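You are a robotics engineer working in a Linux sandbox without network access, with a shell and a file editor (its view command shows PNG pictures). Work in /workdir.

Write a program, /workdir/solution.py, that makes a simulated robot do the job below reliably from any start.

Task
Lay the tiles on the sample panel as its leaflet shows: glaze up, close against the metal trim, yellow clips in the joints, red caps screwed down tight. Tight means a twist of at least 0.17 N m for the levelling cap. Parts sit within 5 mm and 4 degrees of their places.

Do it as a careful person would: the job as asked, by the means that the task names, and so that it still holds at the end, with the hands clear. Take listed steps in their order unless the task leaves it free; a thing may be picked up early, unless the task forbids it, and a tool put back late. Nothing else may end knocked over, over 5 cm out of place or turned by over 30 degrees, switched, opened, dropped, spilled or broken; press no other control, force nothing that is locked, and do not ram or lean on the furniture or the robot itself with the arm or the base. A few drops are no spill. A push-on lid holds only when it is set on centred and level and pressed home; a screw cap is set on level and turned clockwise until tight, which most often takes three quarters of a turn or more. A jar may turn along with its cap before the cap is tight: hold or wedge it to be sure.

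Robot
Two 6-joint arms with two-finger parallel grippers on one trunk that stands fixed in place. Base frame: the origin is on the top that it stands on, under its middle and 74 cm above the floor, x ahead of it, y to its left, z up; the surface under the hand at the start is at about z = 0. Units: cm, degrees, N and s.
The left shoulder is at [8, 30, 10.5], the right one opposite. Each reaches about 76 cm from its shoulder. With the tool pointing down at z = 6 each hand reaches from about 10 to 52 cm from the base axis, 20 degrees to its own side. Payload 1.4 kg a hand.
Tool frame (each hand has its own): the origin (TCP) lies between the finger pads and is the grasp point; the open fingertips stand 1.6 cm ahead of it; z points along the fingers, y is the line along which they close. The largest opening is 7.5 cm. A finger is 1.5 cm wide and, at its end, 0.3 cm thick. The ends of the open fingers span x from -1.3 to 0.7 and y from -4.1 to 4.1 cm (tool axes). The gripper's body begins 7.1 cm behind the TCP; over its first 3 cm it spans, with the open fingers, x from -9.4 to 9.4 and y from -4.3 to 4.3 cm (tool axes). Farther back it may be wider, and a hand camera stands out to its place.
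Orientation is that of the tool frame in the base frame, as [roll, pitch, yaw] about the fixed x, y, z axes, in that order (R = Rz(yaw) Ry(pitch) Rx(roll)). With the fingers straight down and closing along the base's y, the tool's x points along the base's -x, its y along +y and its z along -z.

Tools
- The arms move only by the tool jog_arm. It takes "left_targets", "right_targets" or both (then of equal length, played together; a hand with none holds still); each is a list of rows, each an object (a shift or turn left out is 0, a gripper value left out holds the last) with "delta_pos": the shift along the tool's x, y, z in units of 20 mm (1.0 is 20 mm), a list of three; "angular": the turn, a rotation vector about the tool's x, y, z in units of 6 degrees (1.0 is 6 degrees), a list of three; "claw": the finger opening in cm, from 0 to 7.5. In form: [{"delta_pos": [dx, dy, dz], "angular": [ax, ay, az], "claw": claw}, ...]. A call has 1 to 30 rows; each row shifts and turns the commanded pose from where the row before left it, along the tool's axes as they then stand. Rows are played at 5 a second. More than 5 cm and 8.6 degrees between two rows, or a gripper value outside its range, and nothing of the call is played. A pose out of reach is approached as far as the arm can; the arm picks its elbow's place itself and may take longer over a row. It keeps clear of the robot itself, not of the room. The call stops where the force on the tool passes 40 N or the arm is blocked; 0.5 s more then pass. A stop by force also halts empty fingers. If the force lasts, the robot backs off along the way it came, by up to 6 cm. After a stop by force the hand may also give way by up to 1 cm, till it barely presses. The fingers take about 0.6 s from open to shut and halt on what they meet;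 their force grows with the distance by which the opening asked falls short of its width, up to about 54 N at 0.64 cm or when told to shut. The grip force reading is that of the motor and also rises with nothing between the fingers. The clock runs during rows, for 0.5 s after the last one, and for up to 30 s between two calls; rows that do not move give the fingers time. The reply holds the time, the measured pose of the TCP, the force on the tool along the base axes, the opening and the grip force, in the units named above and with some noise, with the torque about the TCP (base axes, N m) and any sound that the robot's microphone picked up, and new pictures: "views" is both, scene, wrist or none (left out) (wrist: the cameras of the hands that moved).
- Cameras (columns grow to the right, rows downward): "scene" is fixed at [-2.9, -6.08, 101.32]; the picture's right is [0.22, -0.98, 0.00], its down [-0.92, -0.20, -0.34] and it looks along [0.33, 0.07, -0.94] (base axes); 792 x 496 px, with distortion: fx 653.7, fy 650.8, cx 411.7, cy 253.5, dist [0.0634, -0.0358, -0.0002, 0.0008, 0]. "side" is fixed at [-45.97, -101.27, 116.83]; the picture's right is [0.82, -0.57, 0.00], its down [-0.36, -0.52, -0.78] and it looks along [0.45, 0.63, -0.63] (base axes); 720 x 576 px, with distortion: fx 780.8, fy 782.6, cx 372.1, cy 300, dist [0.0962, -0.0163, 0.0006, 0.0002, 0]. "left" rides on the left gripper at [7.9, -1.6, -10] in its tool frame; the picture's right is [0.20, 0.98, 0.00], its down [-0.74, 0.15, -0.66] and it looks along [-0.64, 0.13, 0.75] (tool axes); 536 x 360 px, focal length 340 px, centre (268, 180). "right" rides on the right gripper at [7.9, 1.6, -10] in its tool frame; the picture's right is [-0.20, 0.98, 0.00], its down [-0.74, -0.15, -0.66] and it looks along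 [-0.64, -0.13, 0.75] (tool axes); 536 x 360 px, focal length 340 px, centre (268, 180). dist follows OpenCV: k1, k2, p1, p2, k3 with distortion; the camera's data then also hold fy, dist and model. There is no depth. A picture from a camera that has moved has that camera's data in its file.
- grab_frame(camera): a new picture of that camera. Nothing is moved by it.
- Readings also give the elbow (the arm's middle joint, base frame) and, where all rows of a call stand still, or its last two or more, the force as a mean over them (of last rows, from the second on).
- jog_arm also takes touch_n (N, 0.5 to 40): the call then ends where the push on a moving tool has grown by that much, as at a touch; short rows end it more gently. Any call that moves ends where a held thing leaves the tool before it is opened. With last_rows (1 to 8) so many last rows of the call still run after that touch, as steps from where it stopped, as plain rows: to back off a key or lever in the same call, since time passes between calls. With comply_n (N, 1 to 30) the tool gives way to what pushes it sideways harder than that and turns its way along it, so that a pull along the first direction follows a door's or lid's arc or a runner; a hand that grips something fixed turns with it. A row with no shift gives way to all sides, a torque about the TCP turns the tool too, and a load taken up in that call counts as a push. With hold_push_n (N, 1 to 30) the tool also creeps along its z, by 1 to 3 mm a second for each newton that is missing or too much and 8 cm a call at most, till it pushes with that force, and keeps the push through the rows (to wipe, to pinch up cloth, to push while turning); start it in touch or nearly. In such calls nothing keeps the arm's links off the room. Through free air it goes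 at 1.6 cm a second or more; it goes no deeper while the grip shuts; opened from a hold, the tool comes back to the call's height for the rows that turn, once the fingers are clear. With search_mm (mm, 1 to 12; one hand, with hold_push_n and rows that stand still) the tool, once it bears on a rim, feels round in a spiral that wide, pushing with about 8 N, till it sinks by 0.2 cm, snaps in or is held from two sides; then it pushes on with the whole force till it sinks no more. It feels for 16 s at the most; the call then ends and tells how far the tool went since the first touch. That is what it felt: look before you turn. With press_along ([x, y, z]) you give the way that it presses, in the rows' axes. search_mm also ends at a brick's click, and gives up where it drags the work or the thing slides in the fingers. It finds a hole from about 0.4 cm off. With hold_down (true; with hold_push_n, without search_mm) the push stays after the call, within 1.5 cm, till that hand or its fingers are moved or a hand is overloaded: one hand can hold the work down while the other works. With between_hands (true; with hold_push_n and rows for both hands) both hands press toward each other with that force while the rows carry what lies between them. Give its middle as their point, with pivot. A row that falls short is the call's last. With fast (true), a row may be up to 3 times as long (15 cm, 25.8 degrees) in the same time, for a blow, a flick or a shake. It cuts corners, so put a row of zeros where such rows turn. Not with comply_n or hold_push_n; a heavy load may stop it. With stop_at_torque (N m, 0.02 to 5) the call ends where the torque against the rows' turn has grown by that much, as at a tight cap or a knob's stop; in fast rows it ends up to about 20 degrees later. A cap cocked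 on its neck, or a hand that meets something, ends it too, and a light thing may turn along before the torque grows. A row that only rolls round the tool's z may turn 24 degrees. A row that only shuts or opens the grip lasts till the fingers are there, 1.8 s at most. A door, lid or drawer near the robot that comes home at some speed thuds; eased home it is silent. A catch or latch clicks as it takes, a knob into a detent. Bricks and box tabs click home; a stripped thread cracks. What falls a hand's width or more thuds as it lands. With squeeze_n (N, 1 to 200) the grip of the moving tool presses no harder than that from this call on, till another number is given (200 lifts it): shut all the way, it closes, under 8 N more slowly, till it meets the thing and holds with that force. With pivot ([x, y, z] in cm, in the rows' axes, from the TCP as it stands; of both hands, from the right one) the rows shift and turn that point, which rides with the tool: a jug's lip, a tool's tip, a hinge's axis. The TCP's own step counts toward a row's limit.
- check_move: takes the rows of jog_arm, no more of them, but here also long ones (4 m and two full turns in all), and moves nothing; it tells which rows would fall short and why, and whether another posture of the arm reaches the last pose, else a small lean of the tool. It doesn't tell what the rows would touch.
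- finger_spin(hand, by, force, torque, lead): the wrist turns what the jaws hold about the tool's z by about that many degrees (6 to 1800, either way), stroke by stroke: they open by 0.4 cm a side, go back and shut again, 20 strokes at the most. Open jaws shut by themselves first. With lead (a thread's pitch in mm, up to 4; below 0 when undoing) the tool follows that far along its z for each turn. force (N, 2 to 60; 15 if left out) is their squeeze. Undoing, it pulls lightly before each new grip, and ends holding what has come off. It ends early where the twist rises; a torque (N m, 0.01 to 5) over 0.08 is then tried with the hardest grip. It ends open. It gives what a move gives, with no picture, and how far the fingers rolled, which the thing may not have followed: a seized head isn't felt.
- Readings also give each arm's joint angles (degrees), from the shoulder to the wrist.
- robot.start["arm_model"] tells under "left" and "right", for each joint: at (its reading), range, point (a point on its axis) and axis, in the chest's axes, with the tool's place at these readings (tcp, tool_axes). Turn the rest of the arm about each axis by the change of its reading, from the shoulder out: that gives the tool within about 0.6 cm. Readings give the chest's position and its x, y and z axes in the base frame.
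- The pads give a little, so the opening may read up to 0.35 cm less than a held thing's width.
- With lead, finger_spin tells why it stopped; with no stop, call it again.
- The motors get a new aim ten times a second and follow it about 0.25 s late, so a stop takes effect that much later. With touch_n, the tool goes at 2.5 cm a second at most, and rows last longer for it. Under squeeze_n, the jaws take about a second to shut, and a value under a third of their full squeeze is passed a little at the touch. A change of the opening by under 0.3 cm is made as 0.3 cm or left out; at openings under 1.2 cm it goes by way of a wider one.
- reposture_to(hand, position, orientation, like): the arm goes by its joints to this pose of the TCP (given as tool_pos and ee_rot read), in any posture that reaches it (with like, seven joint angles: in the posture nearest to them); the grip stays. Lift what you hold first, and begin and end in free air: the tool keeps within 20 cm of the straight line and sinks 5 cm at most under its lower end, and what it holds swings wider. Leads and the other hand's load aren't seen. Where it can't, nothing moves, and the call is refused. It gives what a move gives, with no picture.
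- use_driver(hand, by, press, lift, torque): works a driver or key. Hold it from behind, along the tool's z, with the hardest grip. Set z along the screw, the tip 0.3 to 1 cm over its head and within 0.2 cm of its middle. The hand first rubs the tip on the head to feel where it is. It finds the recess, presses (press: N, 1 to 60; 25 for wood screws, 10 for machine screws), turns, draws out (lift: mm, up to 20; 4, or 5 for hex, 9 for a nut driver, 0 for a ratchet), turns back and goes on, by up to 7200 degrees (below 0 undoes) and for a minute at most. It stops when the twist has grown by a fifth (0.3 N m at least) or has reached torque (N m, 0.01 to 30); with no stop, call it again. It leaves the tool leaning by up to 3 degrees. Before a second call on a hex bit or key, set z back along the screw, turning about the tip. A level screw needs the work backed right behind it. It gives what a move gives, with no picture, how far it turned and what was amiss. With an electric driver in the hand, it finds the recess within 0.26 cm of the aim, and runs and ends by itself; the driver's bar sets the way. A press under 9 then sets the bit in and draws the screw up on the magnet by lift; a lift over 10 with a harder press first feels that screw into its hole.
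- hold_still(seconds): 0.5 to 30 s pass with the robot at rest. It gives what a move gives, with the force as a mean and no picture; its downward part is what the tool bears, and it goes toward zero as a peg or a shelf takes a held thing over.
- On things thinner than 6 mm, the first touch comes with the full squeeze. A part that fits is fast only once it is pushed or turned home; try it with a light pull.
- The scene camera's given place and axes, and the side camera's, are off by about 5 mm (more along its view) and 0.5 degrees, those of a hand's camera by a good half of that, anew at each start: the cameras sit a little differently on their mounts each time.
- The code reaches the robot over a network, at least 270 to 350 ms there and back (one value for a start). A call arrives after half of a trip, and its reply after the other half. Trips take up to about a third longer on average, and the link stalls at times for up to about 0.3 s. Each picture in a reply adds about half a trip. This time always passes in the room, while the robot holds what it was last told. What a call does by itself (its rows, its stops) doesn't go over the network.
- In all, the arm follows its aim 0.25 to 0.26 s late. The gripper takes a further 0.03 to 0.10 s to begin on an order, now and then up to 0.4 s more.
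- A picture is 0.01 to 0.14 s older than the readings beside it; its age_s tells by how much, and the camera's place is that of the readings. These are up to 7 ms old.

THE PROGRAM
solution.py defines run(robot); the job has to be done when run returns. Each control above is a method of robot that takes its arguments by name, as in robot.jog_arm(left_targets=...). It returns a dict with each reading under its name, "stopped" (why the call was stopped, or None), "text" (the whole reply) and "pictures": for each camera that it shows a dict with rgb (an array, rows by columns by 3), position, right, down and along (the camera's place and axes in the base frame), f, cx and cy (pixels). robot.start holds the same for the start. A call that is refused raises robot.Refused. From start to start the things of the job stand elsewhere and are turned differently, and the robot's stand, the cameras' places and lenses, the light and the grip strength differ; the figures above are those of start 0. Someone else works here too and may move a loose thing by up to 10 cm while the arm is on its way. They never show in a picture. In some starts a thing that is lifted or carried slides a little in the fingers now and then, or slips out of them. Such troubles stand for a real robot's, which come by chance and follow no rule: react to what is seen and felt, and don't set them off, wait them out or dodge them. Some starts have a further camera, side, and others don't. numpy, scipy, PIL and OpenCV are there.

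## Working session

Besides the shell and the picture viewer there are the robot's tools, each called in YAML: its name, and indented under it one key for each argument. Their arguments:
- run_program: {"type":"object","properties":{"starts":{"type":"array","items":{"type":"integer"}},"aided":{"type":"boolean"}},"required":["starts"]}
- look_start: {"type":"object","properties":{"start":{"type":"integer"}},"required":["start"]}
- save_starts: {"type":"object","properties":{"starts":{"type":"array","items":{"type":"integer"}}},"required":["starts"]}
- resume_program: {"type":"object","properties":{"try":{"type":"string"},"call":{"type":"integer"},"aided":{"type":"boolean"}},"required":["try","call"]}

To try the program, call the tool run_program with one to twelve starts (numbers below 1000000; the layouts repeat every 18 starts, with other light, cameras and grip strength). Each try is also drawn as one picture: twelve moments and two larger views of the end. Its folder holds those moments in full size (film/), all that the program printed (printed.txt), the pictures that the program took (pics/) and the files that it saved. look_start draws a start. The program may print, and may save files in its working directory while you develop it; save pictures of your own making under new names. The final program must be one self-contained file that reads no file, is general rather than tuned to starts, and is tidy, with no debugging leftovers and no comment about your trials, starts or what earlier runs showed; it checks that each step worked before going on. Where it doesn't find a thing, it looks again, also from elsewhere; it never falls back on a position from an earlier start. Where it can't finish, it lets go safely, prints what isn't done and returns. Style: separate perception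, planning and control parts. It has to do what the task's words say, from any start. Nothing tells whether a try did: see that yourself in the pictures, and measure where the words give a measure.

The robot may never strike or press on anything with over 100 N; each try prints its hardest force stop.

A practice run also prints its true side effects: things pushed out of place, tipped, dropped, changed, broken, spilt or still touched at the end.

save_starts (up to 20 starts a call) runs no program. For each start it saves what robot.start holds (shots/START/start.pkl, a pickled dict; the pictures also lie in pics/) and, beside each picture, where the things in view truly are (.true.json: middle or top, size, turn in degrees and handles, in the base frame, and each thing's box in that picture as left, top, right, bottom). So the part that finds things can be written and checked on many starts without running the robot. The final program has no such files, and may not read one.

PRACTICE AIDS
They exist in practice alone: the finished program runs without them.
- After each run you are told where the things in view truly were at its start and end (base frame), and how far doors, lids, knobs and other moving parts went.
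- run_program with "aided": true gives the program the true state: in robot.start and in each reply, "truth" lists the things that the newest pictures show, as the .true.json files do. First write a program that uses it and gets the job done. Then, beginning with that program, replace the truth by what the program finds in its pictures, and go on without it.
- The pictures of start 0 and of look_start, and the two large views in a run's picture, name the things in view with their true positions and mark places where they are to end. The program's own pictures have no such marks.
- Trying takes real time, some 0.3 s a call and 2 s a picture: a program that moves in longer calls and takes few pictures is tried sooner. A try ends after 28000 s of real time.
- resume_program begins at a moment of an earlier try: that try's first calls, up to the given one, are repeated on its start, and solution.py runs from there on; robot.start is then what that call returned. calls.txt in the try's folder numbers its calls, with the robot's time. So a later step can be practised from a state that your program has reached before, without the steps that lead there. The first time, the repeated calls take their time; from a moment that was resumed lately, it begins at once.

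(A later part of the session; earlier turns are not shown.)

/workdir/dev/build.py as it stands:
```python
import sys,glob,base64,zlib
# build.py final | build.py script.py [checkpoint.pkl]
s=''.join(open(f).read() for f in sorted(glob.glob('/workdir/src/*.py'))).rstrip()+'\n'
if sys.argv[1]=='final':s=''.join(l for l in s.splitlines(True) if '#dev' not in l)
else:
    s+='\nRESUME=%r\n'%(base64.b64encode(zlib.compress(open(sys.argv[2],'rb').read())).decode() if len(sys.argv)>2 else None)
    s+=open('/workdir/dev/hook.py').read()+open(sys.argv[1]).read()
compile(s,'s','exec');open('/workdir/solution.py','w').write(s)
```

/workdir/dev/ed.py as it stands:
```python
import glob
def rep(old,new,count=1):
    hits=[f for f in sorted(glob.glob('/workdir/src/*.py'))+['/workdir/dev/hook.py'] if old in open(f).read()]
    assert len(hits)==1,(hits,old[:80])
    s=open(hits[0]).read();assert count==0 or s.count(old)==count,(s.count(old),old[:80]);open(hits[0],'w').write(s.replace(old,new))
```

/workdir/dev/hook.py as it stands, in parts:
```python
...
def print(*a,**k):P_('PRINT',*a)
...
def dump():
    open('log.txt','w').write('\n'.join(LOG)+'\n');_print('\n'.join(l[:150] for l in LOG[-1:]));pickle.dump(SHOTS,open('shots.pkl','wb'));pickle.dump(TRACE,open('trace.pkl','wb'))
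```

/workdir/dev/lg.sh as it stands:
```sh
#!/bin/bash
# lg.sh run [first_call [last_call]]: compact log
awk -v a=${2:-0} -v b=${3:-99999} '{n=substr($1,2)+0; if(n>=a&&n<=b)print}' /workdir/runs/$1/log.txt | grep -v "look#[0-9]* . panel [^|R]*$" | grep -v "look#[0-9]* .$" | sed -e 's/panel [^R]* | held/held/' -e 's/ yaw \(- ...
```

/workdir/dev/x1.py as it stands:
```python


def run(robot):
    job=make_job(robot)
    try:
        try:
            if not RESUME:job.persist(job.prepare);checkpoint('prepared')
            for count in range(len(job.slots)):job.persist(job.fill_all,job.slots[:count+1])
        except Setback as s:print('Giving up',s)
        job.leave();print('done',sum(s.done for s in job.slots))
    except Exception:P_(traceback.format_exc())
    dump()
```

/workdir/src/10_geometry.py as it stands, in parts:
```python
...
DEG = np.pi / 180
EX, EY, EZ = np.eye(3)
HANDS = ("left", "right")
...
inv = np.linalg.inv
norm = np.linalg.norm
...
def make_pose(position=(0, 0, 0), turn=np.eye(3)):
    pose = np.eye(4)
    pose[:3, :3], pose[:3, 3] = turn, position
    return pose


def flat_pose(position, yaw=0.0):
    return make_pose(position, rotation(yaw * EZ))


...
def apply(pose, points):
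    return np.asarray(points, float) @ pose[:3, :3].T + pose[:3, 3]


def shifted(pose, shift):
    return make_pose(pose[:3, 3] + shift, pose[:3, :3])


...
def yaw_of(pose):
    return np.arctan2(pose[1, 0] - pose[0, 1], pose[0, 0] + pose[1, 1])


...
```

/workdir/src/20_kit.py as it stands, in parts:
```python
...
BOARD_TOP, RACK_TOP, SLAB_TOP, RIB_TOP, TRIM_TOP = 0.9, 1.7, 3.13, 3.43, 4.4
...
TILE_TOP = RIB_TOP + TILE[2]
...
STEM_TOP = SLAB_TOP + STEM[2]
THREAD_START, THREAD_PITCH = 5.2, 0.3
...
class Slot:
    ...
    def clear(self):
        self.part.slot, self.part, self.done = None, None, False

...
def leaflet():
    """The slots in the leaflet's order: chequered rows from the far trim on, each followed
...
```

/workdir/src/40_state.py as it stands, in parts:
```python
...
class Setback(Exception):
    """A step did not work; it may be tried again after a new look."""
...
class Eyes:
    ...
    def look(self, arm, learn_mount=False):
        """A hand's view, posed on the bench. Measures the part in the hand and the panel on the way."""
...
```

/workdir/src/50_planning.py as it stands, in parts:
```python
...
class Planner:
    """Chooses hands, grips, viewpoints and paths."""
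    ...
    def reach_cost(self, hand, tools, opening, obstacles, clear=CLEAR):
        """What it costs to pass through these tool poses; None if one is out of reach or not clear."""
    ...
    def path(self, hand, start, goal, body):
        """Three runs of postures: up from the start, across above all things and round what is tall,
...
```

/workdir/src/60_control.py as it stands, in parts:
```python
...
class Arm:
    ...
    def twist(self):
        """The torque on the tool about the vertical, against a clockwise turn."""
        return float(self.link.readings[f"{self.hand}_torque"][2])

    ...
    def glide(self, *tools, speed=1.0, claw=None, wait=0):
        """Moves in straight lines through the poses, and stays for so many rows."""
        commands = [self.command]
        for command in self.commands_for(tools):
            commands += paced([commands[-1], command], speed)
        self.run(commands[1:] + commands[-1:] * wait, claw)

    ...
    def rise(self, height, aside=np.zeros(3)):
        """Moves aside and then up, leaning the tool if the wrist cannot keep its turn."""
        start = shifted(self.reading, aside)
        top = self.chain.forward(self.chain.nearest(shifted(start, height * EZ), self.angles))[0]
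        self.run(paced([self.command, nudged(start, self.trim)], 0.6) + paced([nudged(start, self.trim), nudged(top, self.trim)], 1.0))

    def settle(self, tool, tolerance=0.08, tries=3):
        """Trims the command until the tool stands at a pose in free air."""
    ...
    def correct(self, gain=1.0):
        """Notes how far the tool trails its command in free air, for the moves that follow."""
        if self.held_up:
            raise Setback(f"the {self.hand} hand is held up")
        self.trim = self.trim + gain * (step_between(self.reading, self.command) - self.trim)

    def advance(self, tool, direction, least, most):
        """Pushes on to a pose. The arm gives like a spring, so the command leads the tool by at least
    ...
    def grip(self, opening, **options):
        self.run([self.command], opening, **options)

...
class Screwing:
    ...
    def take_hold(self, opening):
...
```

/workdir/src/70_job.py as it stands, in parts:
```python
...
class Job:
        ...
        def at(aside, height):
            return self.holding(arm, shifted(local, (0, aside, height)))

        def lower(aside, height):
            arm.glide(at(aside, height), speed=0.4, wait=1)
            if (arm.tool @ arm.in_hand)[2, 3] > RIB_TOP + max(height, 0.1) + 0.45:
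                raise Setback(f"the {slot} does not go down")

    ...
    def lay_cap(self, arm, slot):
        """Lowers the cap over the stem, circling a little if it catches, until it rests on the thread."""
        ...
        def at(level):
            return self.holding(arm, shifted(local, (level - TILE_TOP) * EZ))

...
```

```bash
cd /workdir && cat > dev/tl.py <<'E'
# tl.py run a b : true pose of the tile nearest to the active tool, in the panel frame, per call, with lag
import pickle,sys,numpy as np
exec(open('/workdir/dev/lib.py').read())
tr=pickle.load(open('/workdir/runs/%s/trace.pkl'%sys.argv[1],'rb'))
a,b=int(sys.argv[2]),int(sys.argv[3]);word=sys.argv[4] if len(sys.argv)>4 else 'brick';pan=None
for i,(n,ctl,k,r,cm) in enumerate(tr):
    th=r.get('truth')
    if not th:continue
    if isinstance(th,dict):th=th.get('things',[])
    pn=[t for t in th if 'panel' in t['name']]
    if pn:pan=flat_pose((*pn[0]['centre'][:2],0),(pn[0]['yaw']+90)*DEG)@make_pose((8.6,15.3,0))
    if not a<=n<=b or ctl!='jog_arm':continue
    h='left' if 'left_targets' in k else 'right';tp=np.array(r[h+'_tool_pos'])
    t=min((t for t in th if word in t['name']),key=lambda t:norm(t['centre']-tp))
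    nxt=tr[i+1][4][h];ro=np.array(r[h+'_ee_rot'])
    print(n,h[0],len(k[h+'_targets']),apply(inv(pan),t['centre']),'yaw',t['yaw'],'tilt',t['tilt'],{q:v for q,v in t.items() if q not in('name','centre','yaw','tilt','size','box','top','handles')} if n==a else '','tool',tp,ro,'lag',nxt[:3,3]-tp,'F',r[h+'_ft_force'])
E
for a in "20 62 72" "30 59 69" "32 61 67" "34 60 66" "29 60 69" "19 58 72"; do set -- $a; echo "=== $1"; python dev/tl.py 026_start$1 $2 $3; done
```

```text
=== 20
63 r 6 [ -3.8 -24.4   4. ] yaw -90.0 tilt 1  tool [43.03 -0.2   5.48] [177.5  17.1 -93.5] lag [0.24 0.17 0.6 ] F [0.4, -0.6, -1.4]
64 r 1 [ -3.7 -24.2   4. ] yaw -91.0 tilt 1  tool [43.07  0.03  5.47] [177.7  17.4 -93.8] lag [0.28 0.09 0.82] F [-2.3, -2.0, -3.0]
65 r 1 [ -3.7 -24.2   4.2] yaw -90.0 tilt 1  tool [43.14 -0.01  5.73] [178.1  17.2 -93.6] lag [0.25 0.1  0.78] F [-1.0, 0.2, -1.0]
66 r 7 [ -3.6 -22.1   4.9] yaw -90.0 tilt 1  tool [43.22  2.13  6.34] [178.8  18.  -93.3] lag [ 0.18 -0.02  0.17] F [-1.9, -0.9, -1.4]
67 r 3 [ -3.6 -21.9   4.7] yaw -90.0 tilt 1  tool [43.24  2.28  6.22] [178.9  18.1 -93.3] lag [ 0.16  0.18 -0.12] F [-0.3, -0.9, -1.3]
68 r 3 [ -3.4 -21.5   4.7] yaw -90.0 tilt 1  tool [43.39  2.73  6.19] [179.2  18.5 -93.2] lag [ 0.02  0.08 -0.42] F [-1.4, -1.0, 0.1]
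69 r 3 [ -3.3 -21.2   4.7] yaw -91.0 tilt 2  tool [43.44  3.03  6.14] [179.4  18.7 -93.3] lag [-0.03  0.12 -0.68] F [-0.4, -2.2, 0.8]
70 r 3 [ -3.3 -20.6   4.7] yaw -90.0 tilt 2  tool [43.46  3.58  6.16] [179.7  19.1 -93.1] lag [-0.05 -0.08 -0.97] F [0.1, -0.3, 0.7]
71 r 3 [ -3.3 -20.3   4.7] yaw -91.0 tilt 2  tool [43.43  3.84  6.08] [179.8  19.3 -93.1] lag [-0.01  0.01 -1.18] F [-0.6, -2.1, 1.7]
72 r 3 [ -3.2 -19.9   4.7] yaw -90.0 tilt 3  tool [43.52  4.23  6.07] [179.9  19.5 -93.1] lag [-0.1  -0.03 -1.39] F [-0.3, -2.1, 1.7]
=== 30
60 r 5 [ -3.6 -24.2   4. ] yaw -90.0 tilt 0  tool [43.28  0.56  5.9 ] [-177.9   17.6  -91.5] lag [0.09 0.18 0.67] F [0.9, 1.0, -1.3]
61 r 1 [ -3.6 -24.2   4. ] yaw -90.0 tilt 0  tool [43.24  0.59  5.9 ] [-178.    17.5  -91.4] lag [0.06 0.22 0.88] F [-0.7, -0.2, -2.5]
62 r 1 [ -3.6 -24.    4.5] yaw -90.0 tilt 1  tool [43.22  0.81  6.48] [-177.   18.  -91.] lag [0.04 0.05 0.51] F [2.8, 3.5, -1.3]
63 r 7 [ -3.7 -22.    4.8] yaw -90.0 tilt 1  tool [43.11  2.8   6.78] [-177.    18.3  -90.9] lag [0.13 0.11 0.22] F [-1.0, -0.5, -1.5]
64 r 3 [ -3.7 -21.7   4.7] yaw -90.0 tilt 1  tool [43.04  3.13  6.65] [-177.    18.4  -90.9] lag [ 0.21  0.14 -0.06] F [-0.6, -1.4, -1.3]
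65 r 3 [ -3.7 -21.4   4.7] yaw -90.0 tilt 1  tool [43.09  3.47  6.64] [-176.8   18.7  -90.9] lag [ 0.15  0.16 -0.36] F [-0.7, -0.1, -0.7]
66 r 3 [ -3.6 -21.    4.7] yaw -90.0 tilt 2  tool [43.17  3.86  6.6 ] [-176.5   19.   -90.9] lag [ 0.07  0.13 -0.62] F [-1.2, -0.8, 0.2]
67 r 3 [ -3.5 -20.5   4.7] yaw -90.0 tilt 2  tool [43.25  4.33  6.58] [-176.2   19.3  -90.7] lag [-0.01  0.01 -0.87] F [-0.4, -1.1, 0.1]
68 r 3 [ -3.4 -20.2   4.7] yaw -90.0 tilt 2  tool [43.31  4.71  6.55] [-176.    19.6  -90.7] lag [-0.07 -0.01 -1.09] F [-0.3, -1.3, 1.5]
69 r 3 [ -3.4 -19.8   4.7] yaw -90.0 tilt 3  tool [43.37  5.08  6.52] [-175.9   19.7  -90.7] lag [-0.13 -0.03 -1.28] F [-2.4, -2.5, 1.1]
=== 32
62 r 5 [ -3.7 -24.1   4.5] yaw -90.0 tilt 0  tool [43.52  2.71  6.2 ] [179.7  17.9 -90. ] lag [0.04 0.12 0.36] F [-2.1, -0.9, -2.6]
63 r 1 [ -3.7 -24.1   4.3] yaw -90.0 tilt 0  tool [43.4   2.87  6.15] [179.9  18.  -89.8] lag [ 0.06 -0.04  0.28] F [2.0, 0.8, -1.5]
64 r 1 [ -3.8 -24.1   4.2] yaw -90.0 tilt 0  tool [43.46  2.57  6.06] [179.9  18.  -90. ] lag [-0.01  0.13  0.28] F [2.9, 3.6, -1.6]
65 r 7 [ -3.5 -22.2   4.8] yaw -90.0 tilt 1  tool [43.54  4.63  6.58] [-179.6   18.8  -89.5] lag [-0.1   0.1  -0.22] F [-1.2, -1.5, -1.6]
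66 r 3 [ -3.5 -21.8   4.7] yaw -90.0 tilt 1  tool [43.5   5.01  6.51] [-179.5   18.9  -89.6] lag [-0.06  0.07 -0.5 ] F [2.8, 1.5, -0.4]
67 r 3 [ -3.5 -21.5   4.7] yaw -90.0 tilt 2  tool [43.5   5.39  6.39] [-179.3   19.1  -89.6] lag [-0.06  0.04 -0.68] F [-1.2, -1.9, -0.6]
=== 34
61 r 4 [ -3.6 -24.2   4.2] yaw -90.0 tilt 0  tool [42.97  0.92  6.  ] [-178.5   10.8  -89.3] lag [0.08 0.11 0.64] F [0.3, 0.9, -2.7]
62 r 7 [ -3.5 -22.1   4.8] yaw -90.0 tilt 1  tool [43.08  3.11  6.68] [-177.5   11.6  -89.4] lag [-0.08 -0.04 -0.03] F [2.2, 0.9, -0.2]
63 r 3 [ -3.5 -21.9   4.7] yaw -90.0 tilt 1  tool [43.05  3.36  6.62] [-177.4   11.7  -89.4] lag [-0.06  0.06 -0.4 ] F [1.6, 0.2, -1.5]
64 r 3 [ -3.5 -21.7   4.7] yaw -90.0 tilt 1  tool [43.11  3.6   6.54] [-177.3   11.9  -89.5] lag [-0.12  0.18 -0.71] F [-0.9, -1.0, 0.0]
65 r 3 [ -3.5 -21.2   4.7] yaw -90.0 tilt 2  tool [43.1   4.1   6.48] [-176.9   12.3  -89.3] lag [-0.12  0.03 -0.98] F [-2.2, -3.6, 1.1]
66 r 3 [ -3.3 -20.6   4.6] yaw -90.0 tilt 3  tool [43.34  4.71  6.52] [-176.1   13.1  -89.2] lag [-0.36 -0.22 -1.29] F [-0.3, -0.2, 2.0]
=== 29
61 r 6 [ -3.7 -24.2   3.9] yaw -90.0 tilt 0  tool [43.51  0.63  5.59] [-178.6   18.2  -86.9] lag [-0.02  0.04  0.45] F [1.6, -0.5, -1.4]
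62 r 1 [ -3.8 -24.3   3.9] yaw -90.0 tilt 0  tool [43.4   0.55  5.57] [-178.5   18.2  -87.3] lag [0.07 0.08 0.73] F [-1.1, -1.5, -2.4]
63 r 1 [ -3.8 -24.2   4.4] yaw -90.0 tilt 0  tool [43.37  0.6   6.14] [-178.4   18.3  -87.2] lag [0.16 0.04 0.43] F [1.6, 0.7, -2.1]
64 r 7 [ -3.8 -22.6   4.6] yaw -90.0 tilt 0  tool [43.33  2.28  6.35] [-178.4   18.   -87.4] lag [0.17 0.41 0.23] F [2.2, -0.1, 0.1]
65 r 3 [ -3.7 -22.6   4.3] yaw -91.0 tilt 1  tool [43.41  2.29  5.96] [-178.6   17.6  -87.6] lag [0.09 0.75 0.32] F [-0.2, -1.7, -0.9]
66 r 4 [ -4.  -22.8   3.9] yaw -90.0 tilt 1  tool [43.28  1.84  5.7 ] [-178.4   17.7  -87.6] lag [0.23 0.12 0.88] F [2.0, 1.9, -0.7]
67 r 1 [ -4.  -22.8   4.1] yaw -90.0 tilt 0  tool [43.24  1.88  5.82] [-178.5   18.1  -87.2] lag [0.42 0.11 0.93] F [0.8, 0.3, -0.7]
68 r 1 [ -3.7 -22.7   4.7] yaw -90.0 tilt 1  tool [43.68  1.9   6.47] [-178.1   19.   -87.1] lag [0.16 0.1  0.36] F [1.3, 1.8, -1.1]
69 r 4 [ -3.6 -22.7   4.4] yaw -90.0 tilt 1  tool [43.72  2.01  6.15] [-178.    19.   -87.1] lag [ 0.12 -0.01  0.18] F [-0.1, 0.4, -0.2]
=== 19
59 r 6 [ -1.5 -42.7   3.4] yaw -90.0 tilt 1  tool [ 45.52 -18.48   4.73] [175.5  15.2 -91.9] lag [ 0.22 -0.05  0.58] F [1.6, 0.1, -0.8]
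61 r 15 [ -3.8 -24.9   5. ] yaw -90.0 tilt 2  tool [43.45 -1.13  6.81] [176.1  13.9 -91.5] lag [0.18 0.06 0.37] F [1.7, 1.2, -0.4]
63 r 9 [ -3.9 -24.1   5.6] yaw -90.0 tilt 1  tool [43.35 -0.36  7.3 ] [177.1  13.9 -91.9] lag [0.09 0.07 0.19] F [1.2, 1.4, -0.4]
65 r 6 [ -3.9 -24.    4. ] yaw -90.0 tilt 1  tool [43.33 -0.2   5.73] [177.2  13.9 -91.8] lag [ 0.26 -0.01  0.41] F [2.0, 1.5, -0.4]
66 r 1 [ -3.8 -24.    4. ] yaw -91.0 tilt 1  tool [43.5  -0.32  5.76] [177.4  14.2 -92.2] lag [0.22 0.05 0.55] F [1.2, 1.5, -1.4]
67 r 1 [ -3.9 -24.    4.1] yaw -91.0 tilt 1  tool [43.43 -0.3   5.82] [177.3  14.1 -92.2] lag [0.29 0.06 0.64] F [0.1, -1.0, -2.0]
68 r 7 [ -3.6 -22.6   4.7] yaw -91.0 tilt 1  tool [43.65  1.29  6.48] [177.3  14.1 -92.3] lag [ 0.08  0.48 -0.01] F [2.2, 0.5, -0.5]
69 r 3 [ -3.6 -22.6   4.4] yaw -91.0 tilt 2  tool [43.6   1.31  6.15] [177.4  13.5 -92.4] lag [ 0.14  0.8  -0.05] F [-0.9, -2.1, -1.6]
70 r 5 [ -3.8 -22.7   4.1] yaw -91.0 tilt 2  tool [43.6   0.97  5.84] [177.8  13.8 -92.3] lag [ 0.13 -0.02  0.62] F [2.1, 1.4, -0.9]
71 r 4 [ -3.8 -22.7   4. ] yaw -91.0 tilt 1  tool [43.56  0.9   5.75] [177.9  14.  -92.2] lag [0.17 0.05 0.22] F [0.9, 2.0, -0.8]
72 r 1 [ -3.8 -22.7   4. ] yaw -91.0 tilt 1  tool [43.52  0.95  5.72] [178.1  14.1 -92.2] lag [ 0.04 -0.05  0.03] F [1.9, 1.2, 0.3]
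```

```bash
cd /workdir && for s in 19 20 21 26 27 28 29 30 32 34; do echo -n "$s: "; python dev/hist.py 026_start$s | tail -1;  python dev/hist.py 026_start$s | grep -o "PANEL [0-9.-]* [0-9.-]* [0-9-]*" | tr '\n' ';'; echo; done; python - <<'E'
import pickle
tr=pickle.load(open('/workdir/runs/026_start19/trace.pkl','rb'))
for t in tr[-1][3]['truth'] if isinstance(tr[-1][3]['truth'],list) else tr[-1][3]['truth']['things']:print({k:v for k,v in t.items() if k!='box'})
E
```

```text
19: END T1L(-0.1 -0.1 0) T1R(0 0 0) T2L(-0.1 0 1) T2R(0 0.2 2) T3L(-0.2 0 0) T3R(0 0.3 0) c1L(-0.1 0 -2) c1R(0 0 -3) c2L(0 0 -3) c2R(0.1 0 -4)
PANEL 38.5 9.5 -90;PANEL 38.6 9.5 -90;
20: END T1L(0 -0.1 0) T1R(0 0.1 0) T2L(0.1 -0.1 1) T2R(0.1 -0.1 2) T3L(0.1 -0.1 0) T3R(-0.2 -0.1 -2) c1L(0.1 -0.1 -3) c1R(0.1 -0.1 -2) c2L(0.2 -0.1 -3) c2R(0.1 -0.1 -3)
PANEL 38.5 9.5 -90;PANEL 38.6 9.5 -90;PANEL 38.5 9.5 -90;PANEL 38.6 9.5 -90;PANEL 38.6 9.6 -90;
21: END T1L(0 0 0) T1R(-0.1 0 0) T2L(0.1 0 1) T2R(0 0.2 2) T3L(0 0 0) T3R(0 -0.1 -1) c1L(0 0 -2) c1R(0 0 -2) c2L(0.2 0 -3) c2R(0.1 0 -3)
PANEL 38.5 9.5 -90;PANEL 38.6 9.5 -90;
26: END T1L(0 0 0) T1R(0 0 0) T2L(0 0 1) T2R(-0.1 0.1 2) T3L(-0.2 0 0) T3R(-0.2 0.1 -1) c1L(0 0 -2) c1R(0 0 -2) c2L(0 0 -3) c2R(-0.1 0 -3)
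PANEL 38.5 -0.5 -90;PANEL 38.6 -0.5 -90;PANEL 38.5 -0.5 -90;PANEL 38.6 -0.5 -90;
27: END T1L(0 0 0) T1R(-0.1 0.2 0) T2L(0.1 0 1) T2R(-0.1 0.2 1) T3L(0 0 0) T3R(-0.1 0.3 0) c1L(0.1 0 -2) c1R(-0.1 0 -2) c2L(0.1 0 -3) c2R(0 0 -3)
PANEL 38.5 9.5 -90;PANEL 38.6 9.5 -90;
28: END T1L(0 0 0) T1R(0 0 0) T2L(0.1 0 1) T2R(0 0 0) T3L(-0.1 0 0) T3R(-0.1 0.1 -1) c1L(0.1 0 -2) c1R(0 0 -2) c2L(0.2 0 -3) c2R(-0.1 0 -4)
PANEL 38.5 4.5 -90;PANEL 38.6 4.5 -90;
29: END T1L(0 0 0) T1R(0 -0.1 0) T2L(0.1 0 2) T2R(0 0.2 2) T3L(0 0 0) T3R(0 -0.1 -1) c1L(0.1 0 -2) c1R(0 0 -2) c2L(0.2 0 -3) c2R(0.1 0 -3)
PANEL 38.5 9.5 -90;PANEL 38.6 9.5 -90;
30: END T1L(0 0 0) T1R(0 0.2 0) T2L(0 0 1) T2R(-0.1 0.2 1) T3L(0 0 0) T3R(-0.1 0.1 -1) c1L(0.1 0 -2) c1R(0 0 -2) c2L(0 0 -3) c2R(-0.1 0 -4)
PANEL 38.5 9.5 -90;PANEL 38.6 9.5 -90;
32: END T1L(0 0 0) T1R(0 0.1 1) T2L(0 -0.1 2) T2R(0 0.2 2) T3L(-0.1 -0.1 0) T3R(0 0.2 1) c1L(0 -0.1 -2) c1R(0 -0.1 -2) c2L(-0.1 -0.1 -3) c2R(0.2 -0.1 -3)
PANEL 38.7 12.0 -90;PANEL 38.8 12.0 -90;PANEL 38.7 12.0 -90;PANEL 38.8 12.0 -90;PANEL 38.8 12.1 -90;PANEL 38.8 12.0 -90;PANEL 38.8 12.1 -90;
34: END T1L(0 0 0) T1R(0 0.1 0) T2L(0.1 0 1) T2R(0.1 0.2 1) T3L(0 0 0) T3R(-0.1 0.2 -2) c1L(0.1 0 -2) c1R(0.1 0 -2) c2L(0.1 0 -3) c2R(0 0 -3)
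PANEL 38.5 9.5 -90;PANEL 38.6 9.5 -90;
{'name': 'tile sample panel', 'centre': [38.6, 9.5, 2.7], 'size': [33.0, 20.0, 3.5], 'yaw': -90.0, 'tilt': 0, 'foot_top_z': [0.9, 4.4]}
{'name': 'green brick tile', 'centre': [33.8, 17.2, 3.9], 'size': [15.0, 5.0, 0.9], 'yaw': 90.0, 'tilt': 0, 'foot_top_z': [3.4, 4.3]}
{'name': 'white brick tile', 'centre': [44.6, 1.9, 3.9], 'size': [15.0, 5.0, 0.9], 'yaw': -90.0, 'tilt': 0, 'foot_top_z': [3.4, 4.3]}
{'name': 'white brick tile', 'centre': [34.0, 2.2, 3.9], 'size': [15.0, 5.0, 0.9], 'yaw': -90.0, 'tilt': 0, 'foot_top_z': [3.4, 4.3]}
{'name': 'green brick tile', 'centre': [44.5, 17.1, 3.9], 'size': [15.0, 5.0, 0.9], 'yaw': 90.0, 'tilt': 0, 'foot_top_z': [3.4, 4.3]}
{'name': 'green brick tile', 'centre': [39.3, 2.1, 3.9], 'size': [15.0, 5.0, 0.9], 'yaw': 92.0, 'tilt': 0, 'foot_top_z': [3.4, 4.3]}
{'name': 'white brick tile', 'centre': [39.2, 17.2, 3.9], 'size': [15.0, 5.0, 0.9], 'yaw': -89.0, 'tilt': 0, 'foot_top_z': [3.4, 4.3]}
{'name': 'levelling clip', 'centre': [36.7, -1.1, 5.1], 'size': [2.4, 3.6, 4.0], 'yaw': 86.0, 'tilt': 0, 'foot_top_z': [3.1, 7.1]}
{'name': 'levelling clip', 'centre': [36.6, 14.2, 5.1], 'size': [2.4, 3.6, 4.0], 'yaw': 87.0, 'tilt': 0, 'foot_top_z': [3.1, 7.1]}
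{'name': 'levelling clip', 'centre': [41.9, 4.9, 5.1], 'size': [2.4, 3.6, 4.0], 'yaw': -93.0, 'tilt': 0, 'foot_top_z': [3.1, 7.1]}
{'name': 'levelling clip', 'centre': [41.8, 20.2, 5.1], 'size': [2.4, 3.6, 4.0], 'yaw': 88.0, 'tilt': 0, 'foot_top_z': [3.1, 7.1]}
{'name': 'levelling cap', 'centre': [41.8, 20.2, 5.8], 'size': [3.7, 3.7, 3.0], 'yaw': 107.0, 'tilt': 0, 'foot_top_z': [4.3, 7.3]}
{'name': 'levelling cap', 'centre': [36.6, 14.2, 5.8], 'size': [3.7, 3.7, 3.0], 'yaw': -137.0, 'tilt': 0, 'foot_top_z': [4.3, 7.3]}
{'name': 'levelling cap', 'centre': [41.9, 4.9, 5.8], 'size': [3.7, 3.7, 3.0], 'yaw': 2.0, 'tilt': 0, 'foot_top_z': [4.3, 7.3]}
{'name': 'levelling cap', 'centre': [36.7, -1.1, 5.8], 'size': [3.7, 3.7, 3.0], 'yaw': -141.0, 'tilt': 0, 'foot_top_z': [4.3, 7.3]}
{'name': 'wax tin', 'centre': [23.0, 73.5, 1.0], 'size': [4.2, 4.2, 1.9], 'yaw': -90.0, 'tilt': 0, 'foot_top_z': [0.0, 1.9]}
```

```bash
cd /workdir && grep "strain" runs/026_start19/log.txt runs/026_start28/log.txt | cut -d/ -f2-; cat > dev/tw.py <<'E'
import pickle,sys,numpy as np
tr=pickle.load(open('/workdir/runs/%s/trace.pkl'%sys.argv[1],'rb'))
a,b=int(sys.argv[2]),int(sys.argv[3])
for i,(n,ctl,k,r,cm) in enumerate(tr[:-1]):
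    th=r.get('truth')
    if not th or not a<=n<=b or ctl!='jog_arm':continue
    if isinstance(th,dict):th=th.get('things',[])
    h='left' if 'left_targets' in k else 'right';tp=np.array(r[h+'_tool_pos'])
    c,l=(min((t for t in th if w in t['name']),key=lambda t:np.linalg.norm(t['centre'][:2]-tp[:2])) for w in('cap','clip'))
    C=tr[i+1][4][h];cy=np.degrees(np.arctan2(C[1,0],C[0,0]))
    print(n,len(k[h+'_targets']),'cmd %.1f yaw %.1f'%(cy,r[h+'_ee_rot'][2]),'Tz',r[h+'_torque'][2],'w',r[h+'_grip_width'],'cap',c['yaw'],'clip',l['yaw'],'rel',(c['yaw']-l['yaw'])%180,'z',c['centre'][2],l['centre'],l['tilt'])
E
python dev/tw.py 026_start19 584 598; echo; python dev/tw.py 026_start28 589 602
```

```text
026_start19/log.txt:[398 822] strain from 65 to 46 turned 1129 peak 0.39
026_start19/log.txt:[464 988] strain from 55 to 31 turned 1135 peak 0.44
026_start19/log.txt:[530 1152] strain from 68 to 43 turned 1132 peak 0.38
026_start19/log.txt:[594 1322] strain from 51 to 36 turned 1120 peak 0.41
026_start28/log.txt:[410 845] strain from 65 to 44 turned 1132 peak 0.44
026_start28/log.txt:[473 998] strain from -98 to -114 turned 1119 peak 0.43
026_start28/log.txt:[536 1157] strain from 61 to 31 turned 1135 peak 0.40
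026_start28/log.txt:[599 1317] strain from 83 to 59 turned 1137 peak 0.41
584 1 cmd -110.5 yaw -110.2 Tz -0.01 w 2.55 cap -106.0 clip 88.0 rel 166.0 z 5.8 [36.7, -1.1, 5.1] 0
585 26 cmd -128.6 yaw -128.6 Tz -0.04 w 2.55 cap -125.0 clip 87.0 rel 148.0 z 5.8 [36.7, -1.1, 5.1] 0
586 4 cmd -131.6 yaw -130.3 Tz 0.09 w 2.55 cap -126.0 clip 87.0 rel 147.0 z 5.8 [36.7, -1.1, 5.1] 0
587 4 cmd -134.6 yaw -132.4 Tz 0.11 w 2.55 cap -128.0 clip 87.0 rel 145.0 z 5.8 [36.7, -1.1, 5.1] 0
588 4 cmd -137.6 yaw -135.4 Tz 0.21 w 2.55 cap -131.0 clip 87.0 rel 142.0 z 5.8 [36.7, -1.1, 5.1] 0
589 6 cmd -140.5 yaw -138.8 Tz 0.24 w 2.55 cap -135.0 clip 86.0 rel 139.0 z 5.8 [36.7, -1.1, 5.1] 0
590 4 cmd -143.5 yaw -140.8 Tz 0.31 w 2.55 cap -137.0 clip 86.0 rel 137.0 z 5.8 [36.7, -1.1, 5.1] 0
591 4 cmd -146.5 yaw -143.6 Tz 0.33 w 2.55 cap -140.0 clip 86.0 rel 134.0 z 5.8 [36.7, -1.1, 5.1] 0
592 4 cmd -149.5 yaw -145.8 Tz 0.41 w 2.53 cap -142.0 clip 86.0 rel 132.0 z 5.8 [36.7, -1.1, 5.1] 0
593 4 cmd -143.7 yaw -144.7 Tz 0.05 w 2.53 cap -141.0 clip 86.0 rel 133.0 z 5.8 [36.7, -1.1, 5.1] 0
594 3 cmd -144.7 yaw -144.7 Tz 0.02 w 2.53 cap -141.0 clip 86.0 rel 133.0 z 5.8 [36.7, -1.1, 5.1] 0
595 1 cmd -144.7 yaw -144.6 Tz -0.02 w 4.35 cap -141.0 clip 86.0 rel 133.0 z 5.8 [36.7, -1.1, 5.1] 0
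597 5 cmd -144.6 yaw -144.4 Tz 0.03 w 4.35 cap -141.0 clip 86.0 rel 133.0 z 5.8 [36.7, -1.1, 5.1] 0
598 1 cmd -144.4 yaw -144.2 Tz -0.02 w 4.35 cap -141.0 clip 86.0 rel 133.0 z 5.8 [36.7, -1.1, 5.1] 0

589 4 cmd -106.2 yaw -104.0 Tz 0.11 w 2.56 cap -168.0 clip 87.0 rel 105.0 z 5.8 [36.4, -6.1, 5.1] 0
590 4 cmd -109.2 yaw -106.6 Tz 0.19 w 2.55 cap -170.0 clip 86.0 rel 104.0 z 5.8 [36.4, -6.1, 5.1] 0
591 6 cmd -112.2 yaw -109.6 Tz 0.15 w 2.53 cap -172.0 clip 86.0 rel 102.0 z 5.8 [36.4, -6.1, 5.1] 0
592 4 cmd -115.2 yaw -112.2 Tz 0.19 w 2.53 cap -173.0 clip 86.0 rel 101.0 z 5.8 [36.4, -6.1, 5.1] 0
593 4 cmd -118.2 yaw -115.0 Tz 0.24 w 2.53 cap -175.0 clip 86.0 rel 99.0 z 5.8 [36.4, -6.1, 5.1] 0
594 4 cmd -121.2 yaw -118.1 Tz 0.31 w 2.52 cap -177.0 clip 86.0 rel 97.0 z 5.8 [36.5, -6.1, 5.1] 0
595 4 cmd -124.2 yaw -120.5 Tz 0.29 w 2.52 cap -179.0 clip 86.0 rel 95.0 z 5.8 [36.5, -6.1, 5.1] 0
596 4 cmd -127.2 yaw -123.1 Tz 0.35 w 2.52 cap 180.0 clip 86.0 rel 94.0 z 5.8 [36.5, -6.1, 5.1] 0
597 4 cmd -130.2 yaw -125.5 Tz 0.41 w 2.52 cap 178.0 clip 86.0 rel 92.0 z 5.8 [36.5, -6.1, 5.1] 0
598 5 cmd -123.4 yaw -124.4 Tz -0.13 w 2.52 cap 179.0 clip 86.0 rel 93.0 z 5.8 [36.5, -6.1, 5.1] 0
599 3 cmd -124.4 yaw -124.4 Tz 0.07 w 2.52 cap 179.0 clip 86.0 rel 93.0 z 5.8 [36.5, -6.1, 5.1] 0
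600 1 cmd -124.4 yaw -124.0 Tz 0.01 w 4.33 cap 179.0 clip 86.0 rel 93.0 z 5.8 [36.5, -6.1, 5.1] 0
602 5 cmd -124.0 yaw -123.6 Tz -0.02 w 4.33 cap 179.0 clip 86.0 rel 93.0 z 5.8 [36.5, -6.1, 5.1] 0
```

```bash
cd /workdir && W=175 dev/lg.sh 026_start20 250 275 | grep -v "locate\|advance"; cat > dev/moved.py <<'E'
import pickle,sys,glob,numpy as np
for run in sorted(glob.glob('/workdir/runs/%s_*'%sys.argv[1])):
    try:tr=pickle.load(open(run+'/trace.pkl','rb'))
    except Exception:continue
    prev=None
    for n,ctl,k,r,cm in tr:
        th=r.get('truth')
        if not th:continue
        if isinstance(th,dict):th=th.get('things',[])
        th=[t for t in th if any(w in t['name'] for w in('brick','clip','cap'))]
        if prev is not None:
            gone=[p for p in prev if not any(t['name']==p['name'] and np.linalg.norm(np.array(t['centre'])-p['centre'])<1 for t in th)]
            new=[t for t in th if not any(t['name']==p['name'] and np.linalg.norm(np.array(t['centre'])-p['centre'])<1 for p in prev)]
            tools=[np.array(r[h+'_tool_pos']) for h in('left','right')]
            for t in new:
                for g in gone:
                    if g['name']==t['name'] and min(np.linalg.norm(x-t['centre']) for x in tools)>4.5 and np.linalg.norm(np.array(t['centre'])-g['centre'])<12:print(run[-11:],n,t['name'],g['centre'],g['yaw'],'->',t['centre'],t['yaw'])
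        prev=th
E
python dev/moved.py 02[2-6]
```

```text
[256 478] == checkpoint green tile of row 2, right
[256 478] take clip left [18.57 26.23 0.77] lean -12 w 0.2
[258 484] measure clip False 0/78 d [0.45 -0.3 0. 0. 0. -1.5] est-true [4.6 6.77 0.61] true [-34.3 -5.4 2.] -58 tilt 23
[258 484] PRINT Setback: the clip is not where it was.
[258 484] relax lag [-0.05 0.04 -0.02 -0.14 0.07 -0.07] F [0.8, -0.7, 0.0] load at [-30.19 2.55 5.94]
[263 493] scan gr?(39,37,1.7) wh?(47,-18,1.7) cl(18,15,1.3) ca?(20,5,-0.0) ca?(10,-1,-0.0) ca?(21,-14,0.9) ca?(24,-23,0.9) cl?(14,19,-0.0)
[266 504] detect clip [13.51 19.4 0.] tilt 0 est-true [-0.23 -0.39 0.] true [-34.3 -5.4 2.] -58
[266 504] detect clip [18.03 15.35 1.55] tilt 102 est-true [-0.06 -0.35 0.24] true [-31.8 -9. 0.9] yaw 166 tilt 100
[266 504] take clip left [18.03 15.35 1.55] lean -60 w 0.2
[268 512] measure clip True 68/74 d [0.1 -0.28 -0.22 0.21 1.28 -1.15] est-true [0.04 -0.6 0.06] true [-31.8 -9. 0.9] yaw 166 tilt 100 tilt 100
[274 520] look#59 l panel 69/114 REJ corr [0. 0.01 0. -0.08 0.04 0.04] | held 40/45 d [-0.02 0.03 -0.09 -0.21 -0.66 0.51] est-true [-0.08 -0.56 0.26] true [-31.4 -8.7 1.9] yawTraceback (most recent call last):
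  File "/workdir/dev/moved.py", line 14, in <module>
    tools=[np.array(r[h+'_tool_pos']) for h in('left','right')]
                    ~^^^^^^^^^^^^^^^
KeyError: 'left_tool_pos'
```

```bash
cd /workdir && sed -i "s/    prev=None/    prev=None;R={}/; s/        th=r.get('truth')/        R.update(r);th=r.get('truth')/; s/np.array(r\[h+'_tool_pos'\]) for h in('left','right')/np.array(R[h+'_tool_pos']) for h in('left','right') if h+'_tool_pos' in R/" dev/moved.py; python dev/moved.py 02[2-6] | head -30; W=175 dev/lg.sh 026_start20 274 300 | grep -v "locate\|advance"
```

```text
/023_start1 146 levelling clip [41.9, 4.9, 5.1] -90.0 -> [40.9, 4.8, 5.1] -90.0
/023_start1 501 green brick tile [33.4, 17.1, 3.9] 94.0 -> [32.4, 17.2, 3.9] 87.0
/023_start1 501 white brick tile [38.7, 17.8, 4.4] -85.0 -> [37.7, 18.4, 4.4] -92.0
/023_start1 501 levelling clip [36.3, 14.2, 5.1] 93.0 -> [34.9, 14.2, 5.1] 88.0
/023_start1 530 green brick tile [44.6, 16.7, 4.7] 90.0 -> [45.1, 16.7, 5.6] 90.0
/023_start1 530 white brick tile [37.6, 18.8, 5.1] -94.0 -> [38.8, 19.9, 6.1] -104.0
/023_start1 534 white brick tile [38.8, 19.6, 6.3] -105.0 -> [38.0, 19.4, 5.7] -98.0
/023_start1 613 white brick tile [38.1, 19.5, 5.1] -97.0 -> [39.0, 21.3, 6.4] -105.0
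/023_start1 625 white brick tile [38.5, 21.2, 4.8] -99.0 -> [37.9, 21.2, 5.9] -97.0
/023_start1 626 white brick tile [37.9, 21.2, 5.9] -97.0 -> [38.0, 21.3, 4.5] -95.0
/023_start1 644 levelling clip [34.6, 14.2, 5.1] 87.0 -> [35.7, 14.2, 5.1] 92.0
023_start10 107 levelling clip [22.4, 32.9, 2.9] 25.0 -> [24.1, 28.8, 2.9] 26.0
023_start13 177 levelling clip [41.9, 14.9, 5.1] -90.0 -> [40.5, 14.8, 5.1] -90.0
/023_start2 150 levelling clip [41.9, 4.9, 5.1] -90.0 -> [40.6, 4.8, 5.1] -90.0
/023_start3 146 levelling clip [41.9, 4.8, 5.1] 90.0 -> [40.9, 4.8, 5.1] 90.0
/023_start4 145 levelling clip [41.9, 4.8, 5.1] -90.0 -> [39.8, 4.8, 5.1] -90.0
/023_start5 172 levelling cap [11.9, -3.1, 1.5] -44.0 -> [11.7, -4.1, 1.5] -41.0
/023_start7 294 green brick tile [37.7, 37.1, 3.0] -90.0 -> [36.5, 31.8, 3.2] -130.0
/023_start8 148 levelling clip [41.9, -5.1, 5.1] -90.0 -> [40.3, -5.2, 5.1] -90.0
024_start13 298 white brick tile [45.7, -8.1, 3.6] -90.0 -> [45.7, -8.0, 2.2] -91.0
026_start20 123 levelling clip [17.0, 26.4, 2.3] -42.0 -> [12.8, 19.4, 2.0] -58.0
026_start21 83 levelling clip [24.4, 19.6, 2.9] -164.0 -> [22.6, 27.9, 2.9] -165.0
026_start26 30 green brick tile [45.8, 26.9, 3.8] -90.0 -> [46.5, 21.3, 3.3] -90.0
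026_start29 342 levelling cap [25.1, -2.3, 2.4] -177.0 -> [22.3, 4.9, 2.4] -175.0
026_start32 171 levelling cap [23.3, -6.0, 2.4] -90.0 -> [26.1, -2.1, 2.4] -94.0
[274 520] look#59 l panel 69/114 REJ corr [0. 0.01 0. -0.08 0.04 0.04] | held 40/45 d [-0.02 0.03 -0.09 -0.21 -0.66 0.51] est-true [-0.08 -0.56 0.26] true [-31.4 -8.7 1.9] yaw
[277 530] relax lag [-0.17 0.01 -0.45 0.06 0.22 0.13] F [-0.2, 0.4, 1.8] load at [-25.02 -12.62 1.23]
[280 534] put aside clip [22.98 12.55 1.28] tilt 15
[282 540] detect clip [23.07 13.05 0.9] tilt 0 est-true [0.02 0. 0.] true [-24.9 -12. 2.9] -179
[282 540] detect cap [20.06 4.95 0.9] tilt 26 est-true [-0.01 0.03 0.05] true [-28.4 -20.2 2.2] yaw -8 tilt 26
[282 540] take clip left [23.07 13.05 0.9] lean -0 w 0.2
[284 544] measure clip True 82/89 d [-0.03 0.11 0. 0.06 -0.04 0.22] est-true [-0.02 0.12 0.] true [-24.9 -12. 2.9] -179 tilt 0
[289 551] look#62 l held 69/72 d [0.12 0.01 -0.12 0.02 -0.11 0.15] est-true [-0.02 0.1 0.06] true [-25. -11.9 4.1] yaw -179 tilt 1
[291 556] look#63 l held 65/72 d [0.03 0.01 -0.05 -0.06 0.09 -0.16] est-true [-0.09 0.01 0.17] true [-13.1 -10.6 7.] 90
```

```bash
cd /workdir && python - <<'E'
import sys
sys.path.insert(0,'/workdir/dev')
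from ed import rep
rep('''panel[:3, axis], max(0.0, gap), arm.tool)''','''panel[:3, axis], gap, arm.tool)''')
rep('''            cost = self.reach_cost(hand, tools, 0.0, obstacles)
''','''            cost = self.reach_cost(hand, tools, 0.0, obstacles, 0.05)
''')
rep('''        """Goes to a pose and on along a level direction until something holds the tool back."""
        former, risen = -np.inf, 0.0
        for ahead in np.arange(0.25, 2.4, 0.35):
            self.glide(shifted(tool, ahead * direction - risen * EZ), speed=0.4)
            past = (self.tool - tool)[:3, 3] @ direction
            if ahead - past > 0.75 or ahead - past > 0.45 and past - former < 0.15:
                return
            former, risen = past, risen + 0.7 * (self.tool - tool)[2, 3]
        raise Setback(f"the {self.hand} hand feels nothing in its way")
''','''        """Goes along a level direction until something near a pose holds the tool back. Short steps
        let it keep that pose's height."""
        ahead = past = (self.tool - tool)[:3, 3] @ direction
        sunk = 0.0
        for _ in range(12):
            former, ahead = past, min(ahead + 0.42, past + 0.95)
            self.glide(shifted(tool, ahead * direction - sunk * EZ), speed=0.4)
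            past, risen = (self.tool - tool)[:3, 3] @ direction, (self.tool - tool)[2, 3]
            if past > 0.9:
                break
            if past > -0.7 and ahead > 0.1 and (ahead - past > 0.75 or ahead - past > 0.45 and past - former < 0.15):
                return
            sunk += max(0.9 * risen, 0.4 * risen)
        raise Setback(f"the {self.hand} hand feels nothing in its way")
''')
rep('''        def lower(aside, height):
            arm.glide(at(aside, height), speed=0.4, wait=1)
            if (arm.tool @ arm.in_hand)[2, 3] > RIB_TOP + max(height, 0.1) + 0.45:
                raise Setback(f"the {slot} does not go down")

        arm.correct()
        lower(-Planner.TILE_ASIDE, 0.4)
        arm.settle(at(-Planner.TILE_ASIDE, 0.4), 0.12, tries=2)
''','''        def lower(aside, height, press):
            if arm.advance(at(aside, height), -EZ, press, 1.2) > 0.35:
                raise Setback(f"the {slot} does not go down")

        arm.correct(0.7)
        lower(-Planner.TILE_ASIDE, 0.5, 0.0)
''')
rep('''        lower(0, -0.1)
''','''        lower(0, 0.2, 0.3)
''')
rep('''            unwound = self.heading + yaw_of(self.arm.reading @ inv(self.arm.command)) + 0.7 * self.STEP
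''','''            unwound = self.heading + yaw_of(self.arm.reading @ inv(self.arm.command)) + self.BACK
''')
rep('''    STEP, PRESS, LEAD = 3 * DEG, 0.3, 0.7''','''    STEP, BACK, PRESS, LEAD = 3 * DEG, 5 * DEG, 0.3, 0.7''')
rep('''        freely. Gives the highest twist."""''','''        freely. Then turns a little back, since the clip has twisted in its lane. Gives the highest twist."""''')
rep('''            if screw.turned > 4.5 * 360 * DEG:
                raise Setback(f"the {slot} does not become tight")
''','''            if screw.turned > ((level - TILE_TOP) / THREAD_PITCH + 1.6) * 360 * DEG:
                if level < TILE_TOP + 0.45 and not strained:
                    self.set_on_again(screw, slot)
                raise Setback(f"the {slot} does not become tight")
''')
rep('''        arm.rise(2.0)


def run''','''        arm.rise(2.0)

    def set_on_again(self, screw, slot):
        """Lifts a cap that has slipped past the thread and turns freely, and lays it anew."""
        arm, part = screw.arm, slot.part
        screw.take_hold(self.AROUND_CAP)
        slot.clear()
        arm.hold(part, inv(arm.tool) @ part.pose, arm.tool)
        arm.glide(shifted(arm.tool, (STEM_TOP - TILE_TOP + 0.9) * EZ), speed=0.35)
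        self.eyes.look(arm)
        self.lay_cap(arm, slot)


def run''')
rep('''        arm.load, arm.in_hand, arm.taken_at, part.held = part, inv(grip.pose), tool, True
''','''        arm.hold(part, inv(grip.pose), tool)
''')
rep('''    def let_go(self, sure):
''','''    def hold(self, part, in_hand, taken_at):
        """Notes that a part is in the hand."""
        self.load, self.in_hand, self.taken_at, part.held = part, in_hand, taken_at, True

    def let_go(self, sure):
''')
E
python dev/build.py dev/x1.py runs/026_start33/ck_552.pkl; cat dev/x2.py | head -30
```

```text
def st(arm,tag):
    r=arm.link.readings;h=arm.hand
    P_(tag,'cap at',(inv(JOB[0].bench.panel)@arm.tool@arm.in_hand)[:3,3],'lag',sdeg(step_between(arm.reading,arm.command)),'F',r[h+'_ft_force'],'T',r[h+'_torque'],'w',r[h+'_grip_width'])
def run(robot):
    job=make_job(robot)
    try:
        slot=job.slots[10];clip=job.slots[2].part
        arm=job.fetch(slot);checkpoint('cap in hand')
        up=(SLAB_TOP+STEM[2]-TILE_TOP)*EZ
        local=job.bring(arm,slot,up+np.array([0,-3,0.8]))
        view=job.eyes.look(arm);job.eyes.locate(view,clip,(0.4,0.4))
        local[:2,3]=(inv(job.bench.panel)@clip.pose)[:2,3]
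        arm.correct();t=job.holding(arm,shifted(local,up+0.5*EZ));arm.glide(t,speed=0.5);arm.settle(t);st(arm,'over')
        job.link.picture('left');checkpoint('over')
        for d in (0.2,0.6,1.0,1.5,2.0,2.5,3.0):
            arm.glide(shifted(t,-(0.5+d)*EZ),speed=0.3,wait=1);st(arm,'down %.1f'%d)
            if step_between(arm.command,arm.reading)[2]-(-arm.trim[2])>0.6:break
        job.eyes.look(arm);checkpoint('down')
        arm.relax();job.release(arm,slot,3.6);arm.glide(arm.tool,wait=2)
        job.link.picture('left');P_(truth_local(job.link.last,CAP,slot.part.pose));checkpoint('released')
    except Exception:P_(traceback.format_exc())
    dump()
```

```bash
cd /workdir && cat > dev/t.py <<'E'
exec(open('/workdir/dev/lib.py').read())
d=pickle.load(open('/workdir/runs/026_start33/ck_552.pkl','rb'));tr=pickle.load(open('/workdir/runs/026_start33/trace.pkl','rb'))
cm=[t for t in tr if t[0]==571][0][4]
x,y,w=d['state'][54:57];pan=flat_pose((x,y,0),w)
for i,(k,v,s) in enumerate(d['parts']):
    if k==3 and s is None:
        v['pose']=shifted(pan@leaflet()[13].pose,.87*EZ);v['sure']=True;d['parts'][i]=(k,v,13);print('set')
d['calls']=570
for h in HANDS:d['arms'][h]=(cm[h],np.zeros(6),None,np.eye(4))
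pickle.dump(d,open('/workdir/dev/ck_tmp.pkl','wb'))
E
python dev/t.py; python dev/build.py dev/x1.py dev/ck_tmp.pkl; sed -n 570,572p runs/026_start33/calls.txt | cut -c1-120
```

```text
set
570 1229.5 s jog_arm
571 1235.4 s jog_arm
572 1235.8 s grab_frame
```

resume_program:
  try: "026_start33"
  call: 570
  aided: true

```text
start 33: the program ran to its end; ended at 1519 s after 111 calls; force stops 0; side effects: none; picture: runs/027_start33/film.png
truly, at the start (base frame, cm): tile sample panel middle [38.5, 9.5, 2.7], turned -90.0 degrees; green brick tile middle [46.0, 37.0, 2.2], turned -90.0 degrees; white brick tile middle [46.0, -18.0, 2.2], turned -90.0 degrees; white brick tile middle [37.8, -18.0, 2.2], turned -90.0 degrees; green brick tile middle [37.8, 37.0, 2.2], turned -90.0 degrees; green brick tile middle [29.6, 37.0, 2.2], turned -90.0 degrees; white brick tile middle [29.6, -18.0, 2.2], turned -90.0 degrees; levelling clip middle [20.3, 37.6, 2.9], turned 51.0 degrees; levelling clip middle [22.1, 28.9, 2.9], turned 127.0 degrees; levelling clip middle [23.5, 23.3, 2.9], turned 51.0 degrees; levelling clip middle [15.2, 23.3, 2.0], turned 62.0 degrees; levelling cap middle [21.3, 4.5, 2.4], turned -96.0 degrees; levelling cap middle [11.0, 4.3, 1.5], turned -87.0 degrees; levelling cap middle [23.0, -8.5, 2.4], turned -90.0 degrees; levelling cap middle [9.5, -8.3, 1.5], turned -171.0 degrees; tile sample kit board middle [34.5, 9.5, 0.9], turned -90.0 degrees
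truly, at the end (base frame, cm): tile sample panel middle [38.6, 9.5, 2.7], turned -90.0 degrees; green brick tile middle [39.3, 2.1, 3.9], turned 93.0 degrees; white brick tile middle [44.5, 2.1, 3.9], turned -89.0 degrees; white brick tile middle [34.0, 2.0, 3.9], turned -89.0 degrees; green brick tile middle [34.0, 17.2, 3.9], turned 90.0 degrees; green brick tile middle [44.7, 17.2, 3.9], turned 90.0 degrees; white brick tile middle [39.4, 17.2, 3.9], turned -89.0 degrees; levelling clip middle [42.0, 20.2, 5.1], turned -92.0 degrees; levelling clip middle [41.8, 4.9, 5.1], turned 89.0 degrees; levelling clip middle [36.7, -1.2, 5.1], turned -92.0 degrees; levelling clip middle [36.8, 14.2, 5.1], turned 87.0 degrees; levelling cap middle [41.8, 4.9, 5.8], turned -94.0 degrees; levelling cap middle [42.0, 20.2, 5.8], turned -107.0 degrees; levelling cap middle [36.7, -1.2, 5.8], turned -15.0 degrees; levelling cap middle [36.8, 14.2, 5.8], turned -154.0 degrees; wax tin middle [23.0, 73.5, 1.0], turned -90.0 degrees
[681 1519] PRINT done 14
```

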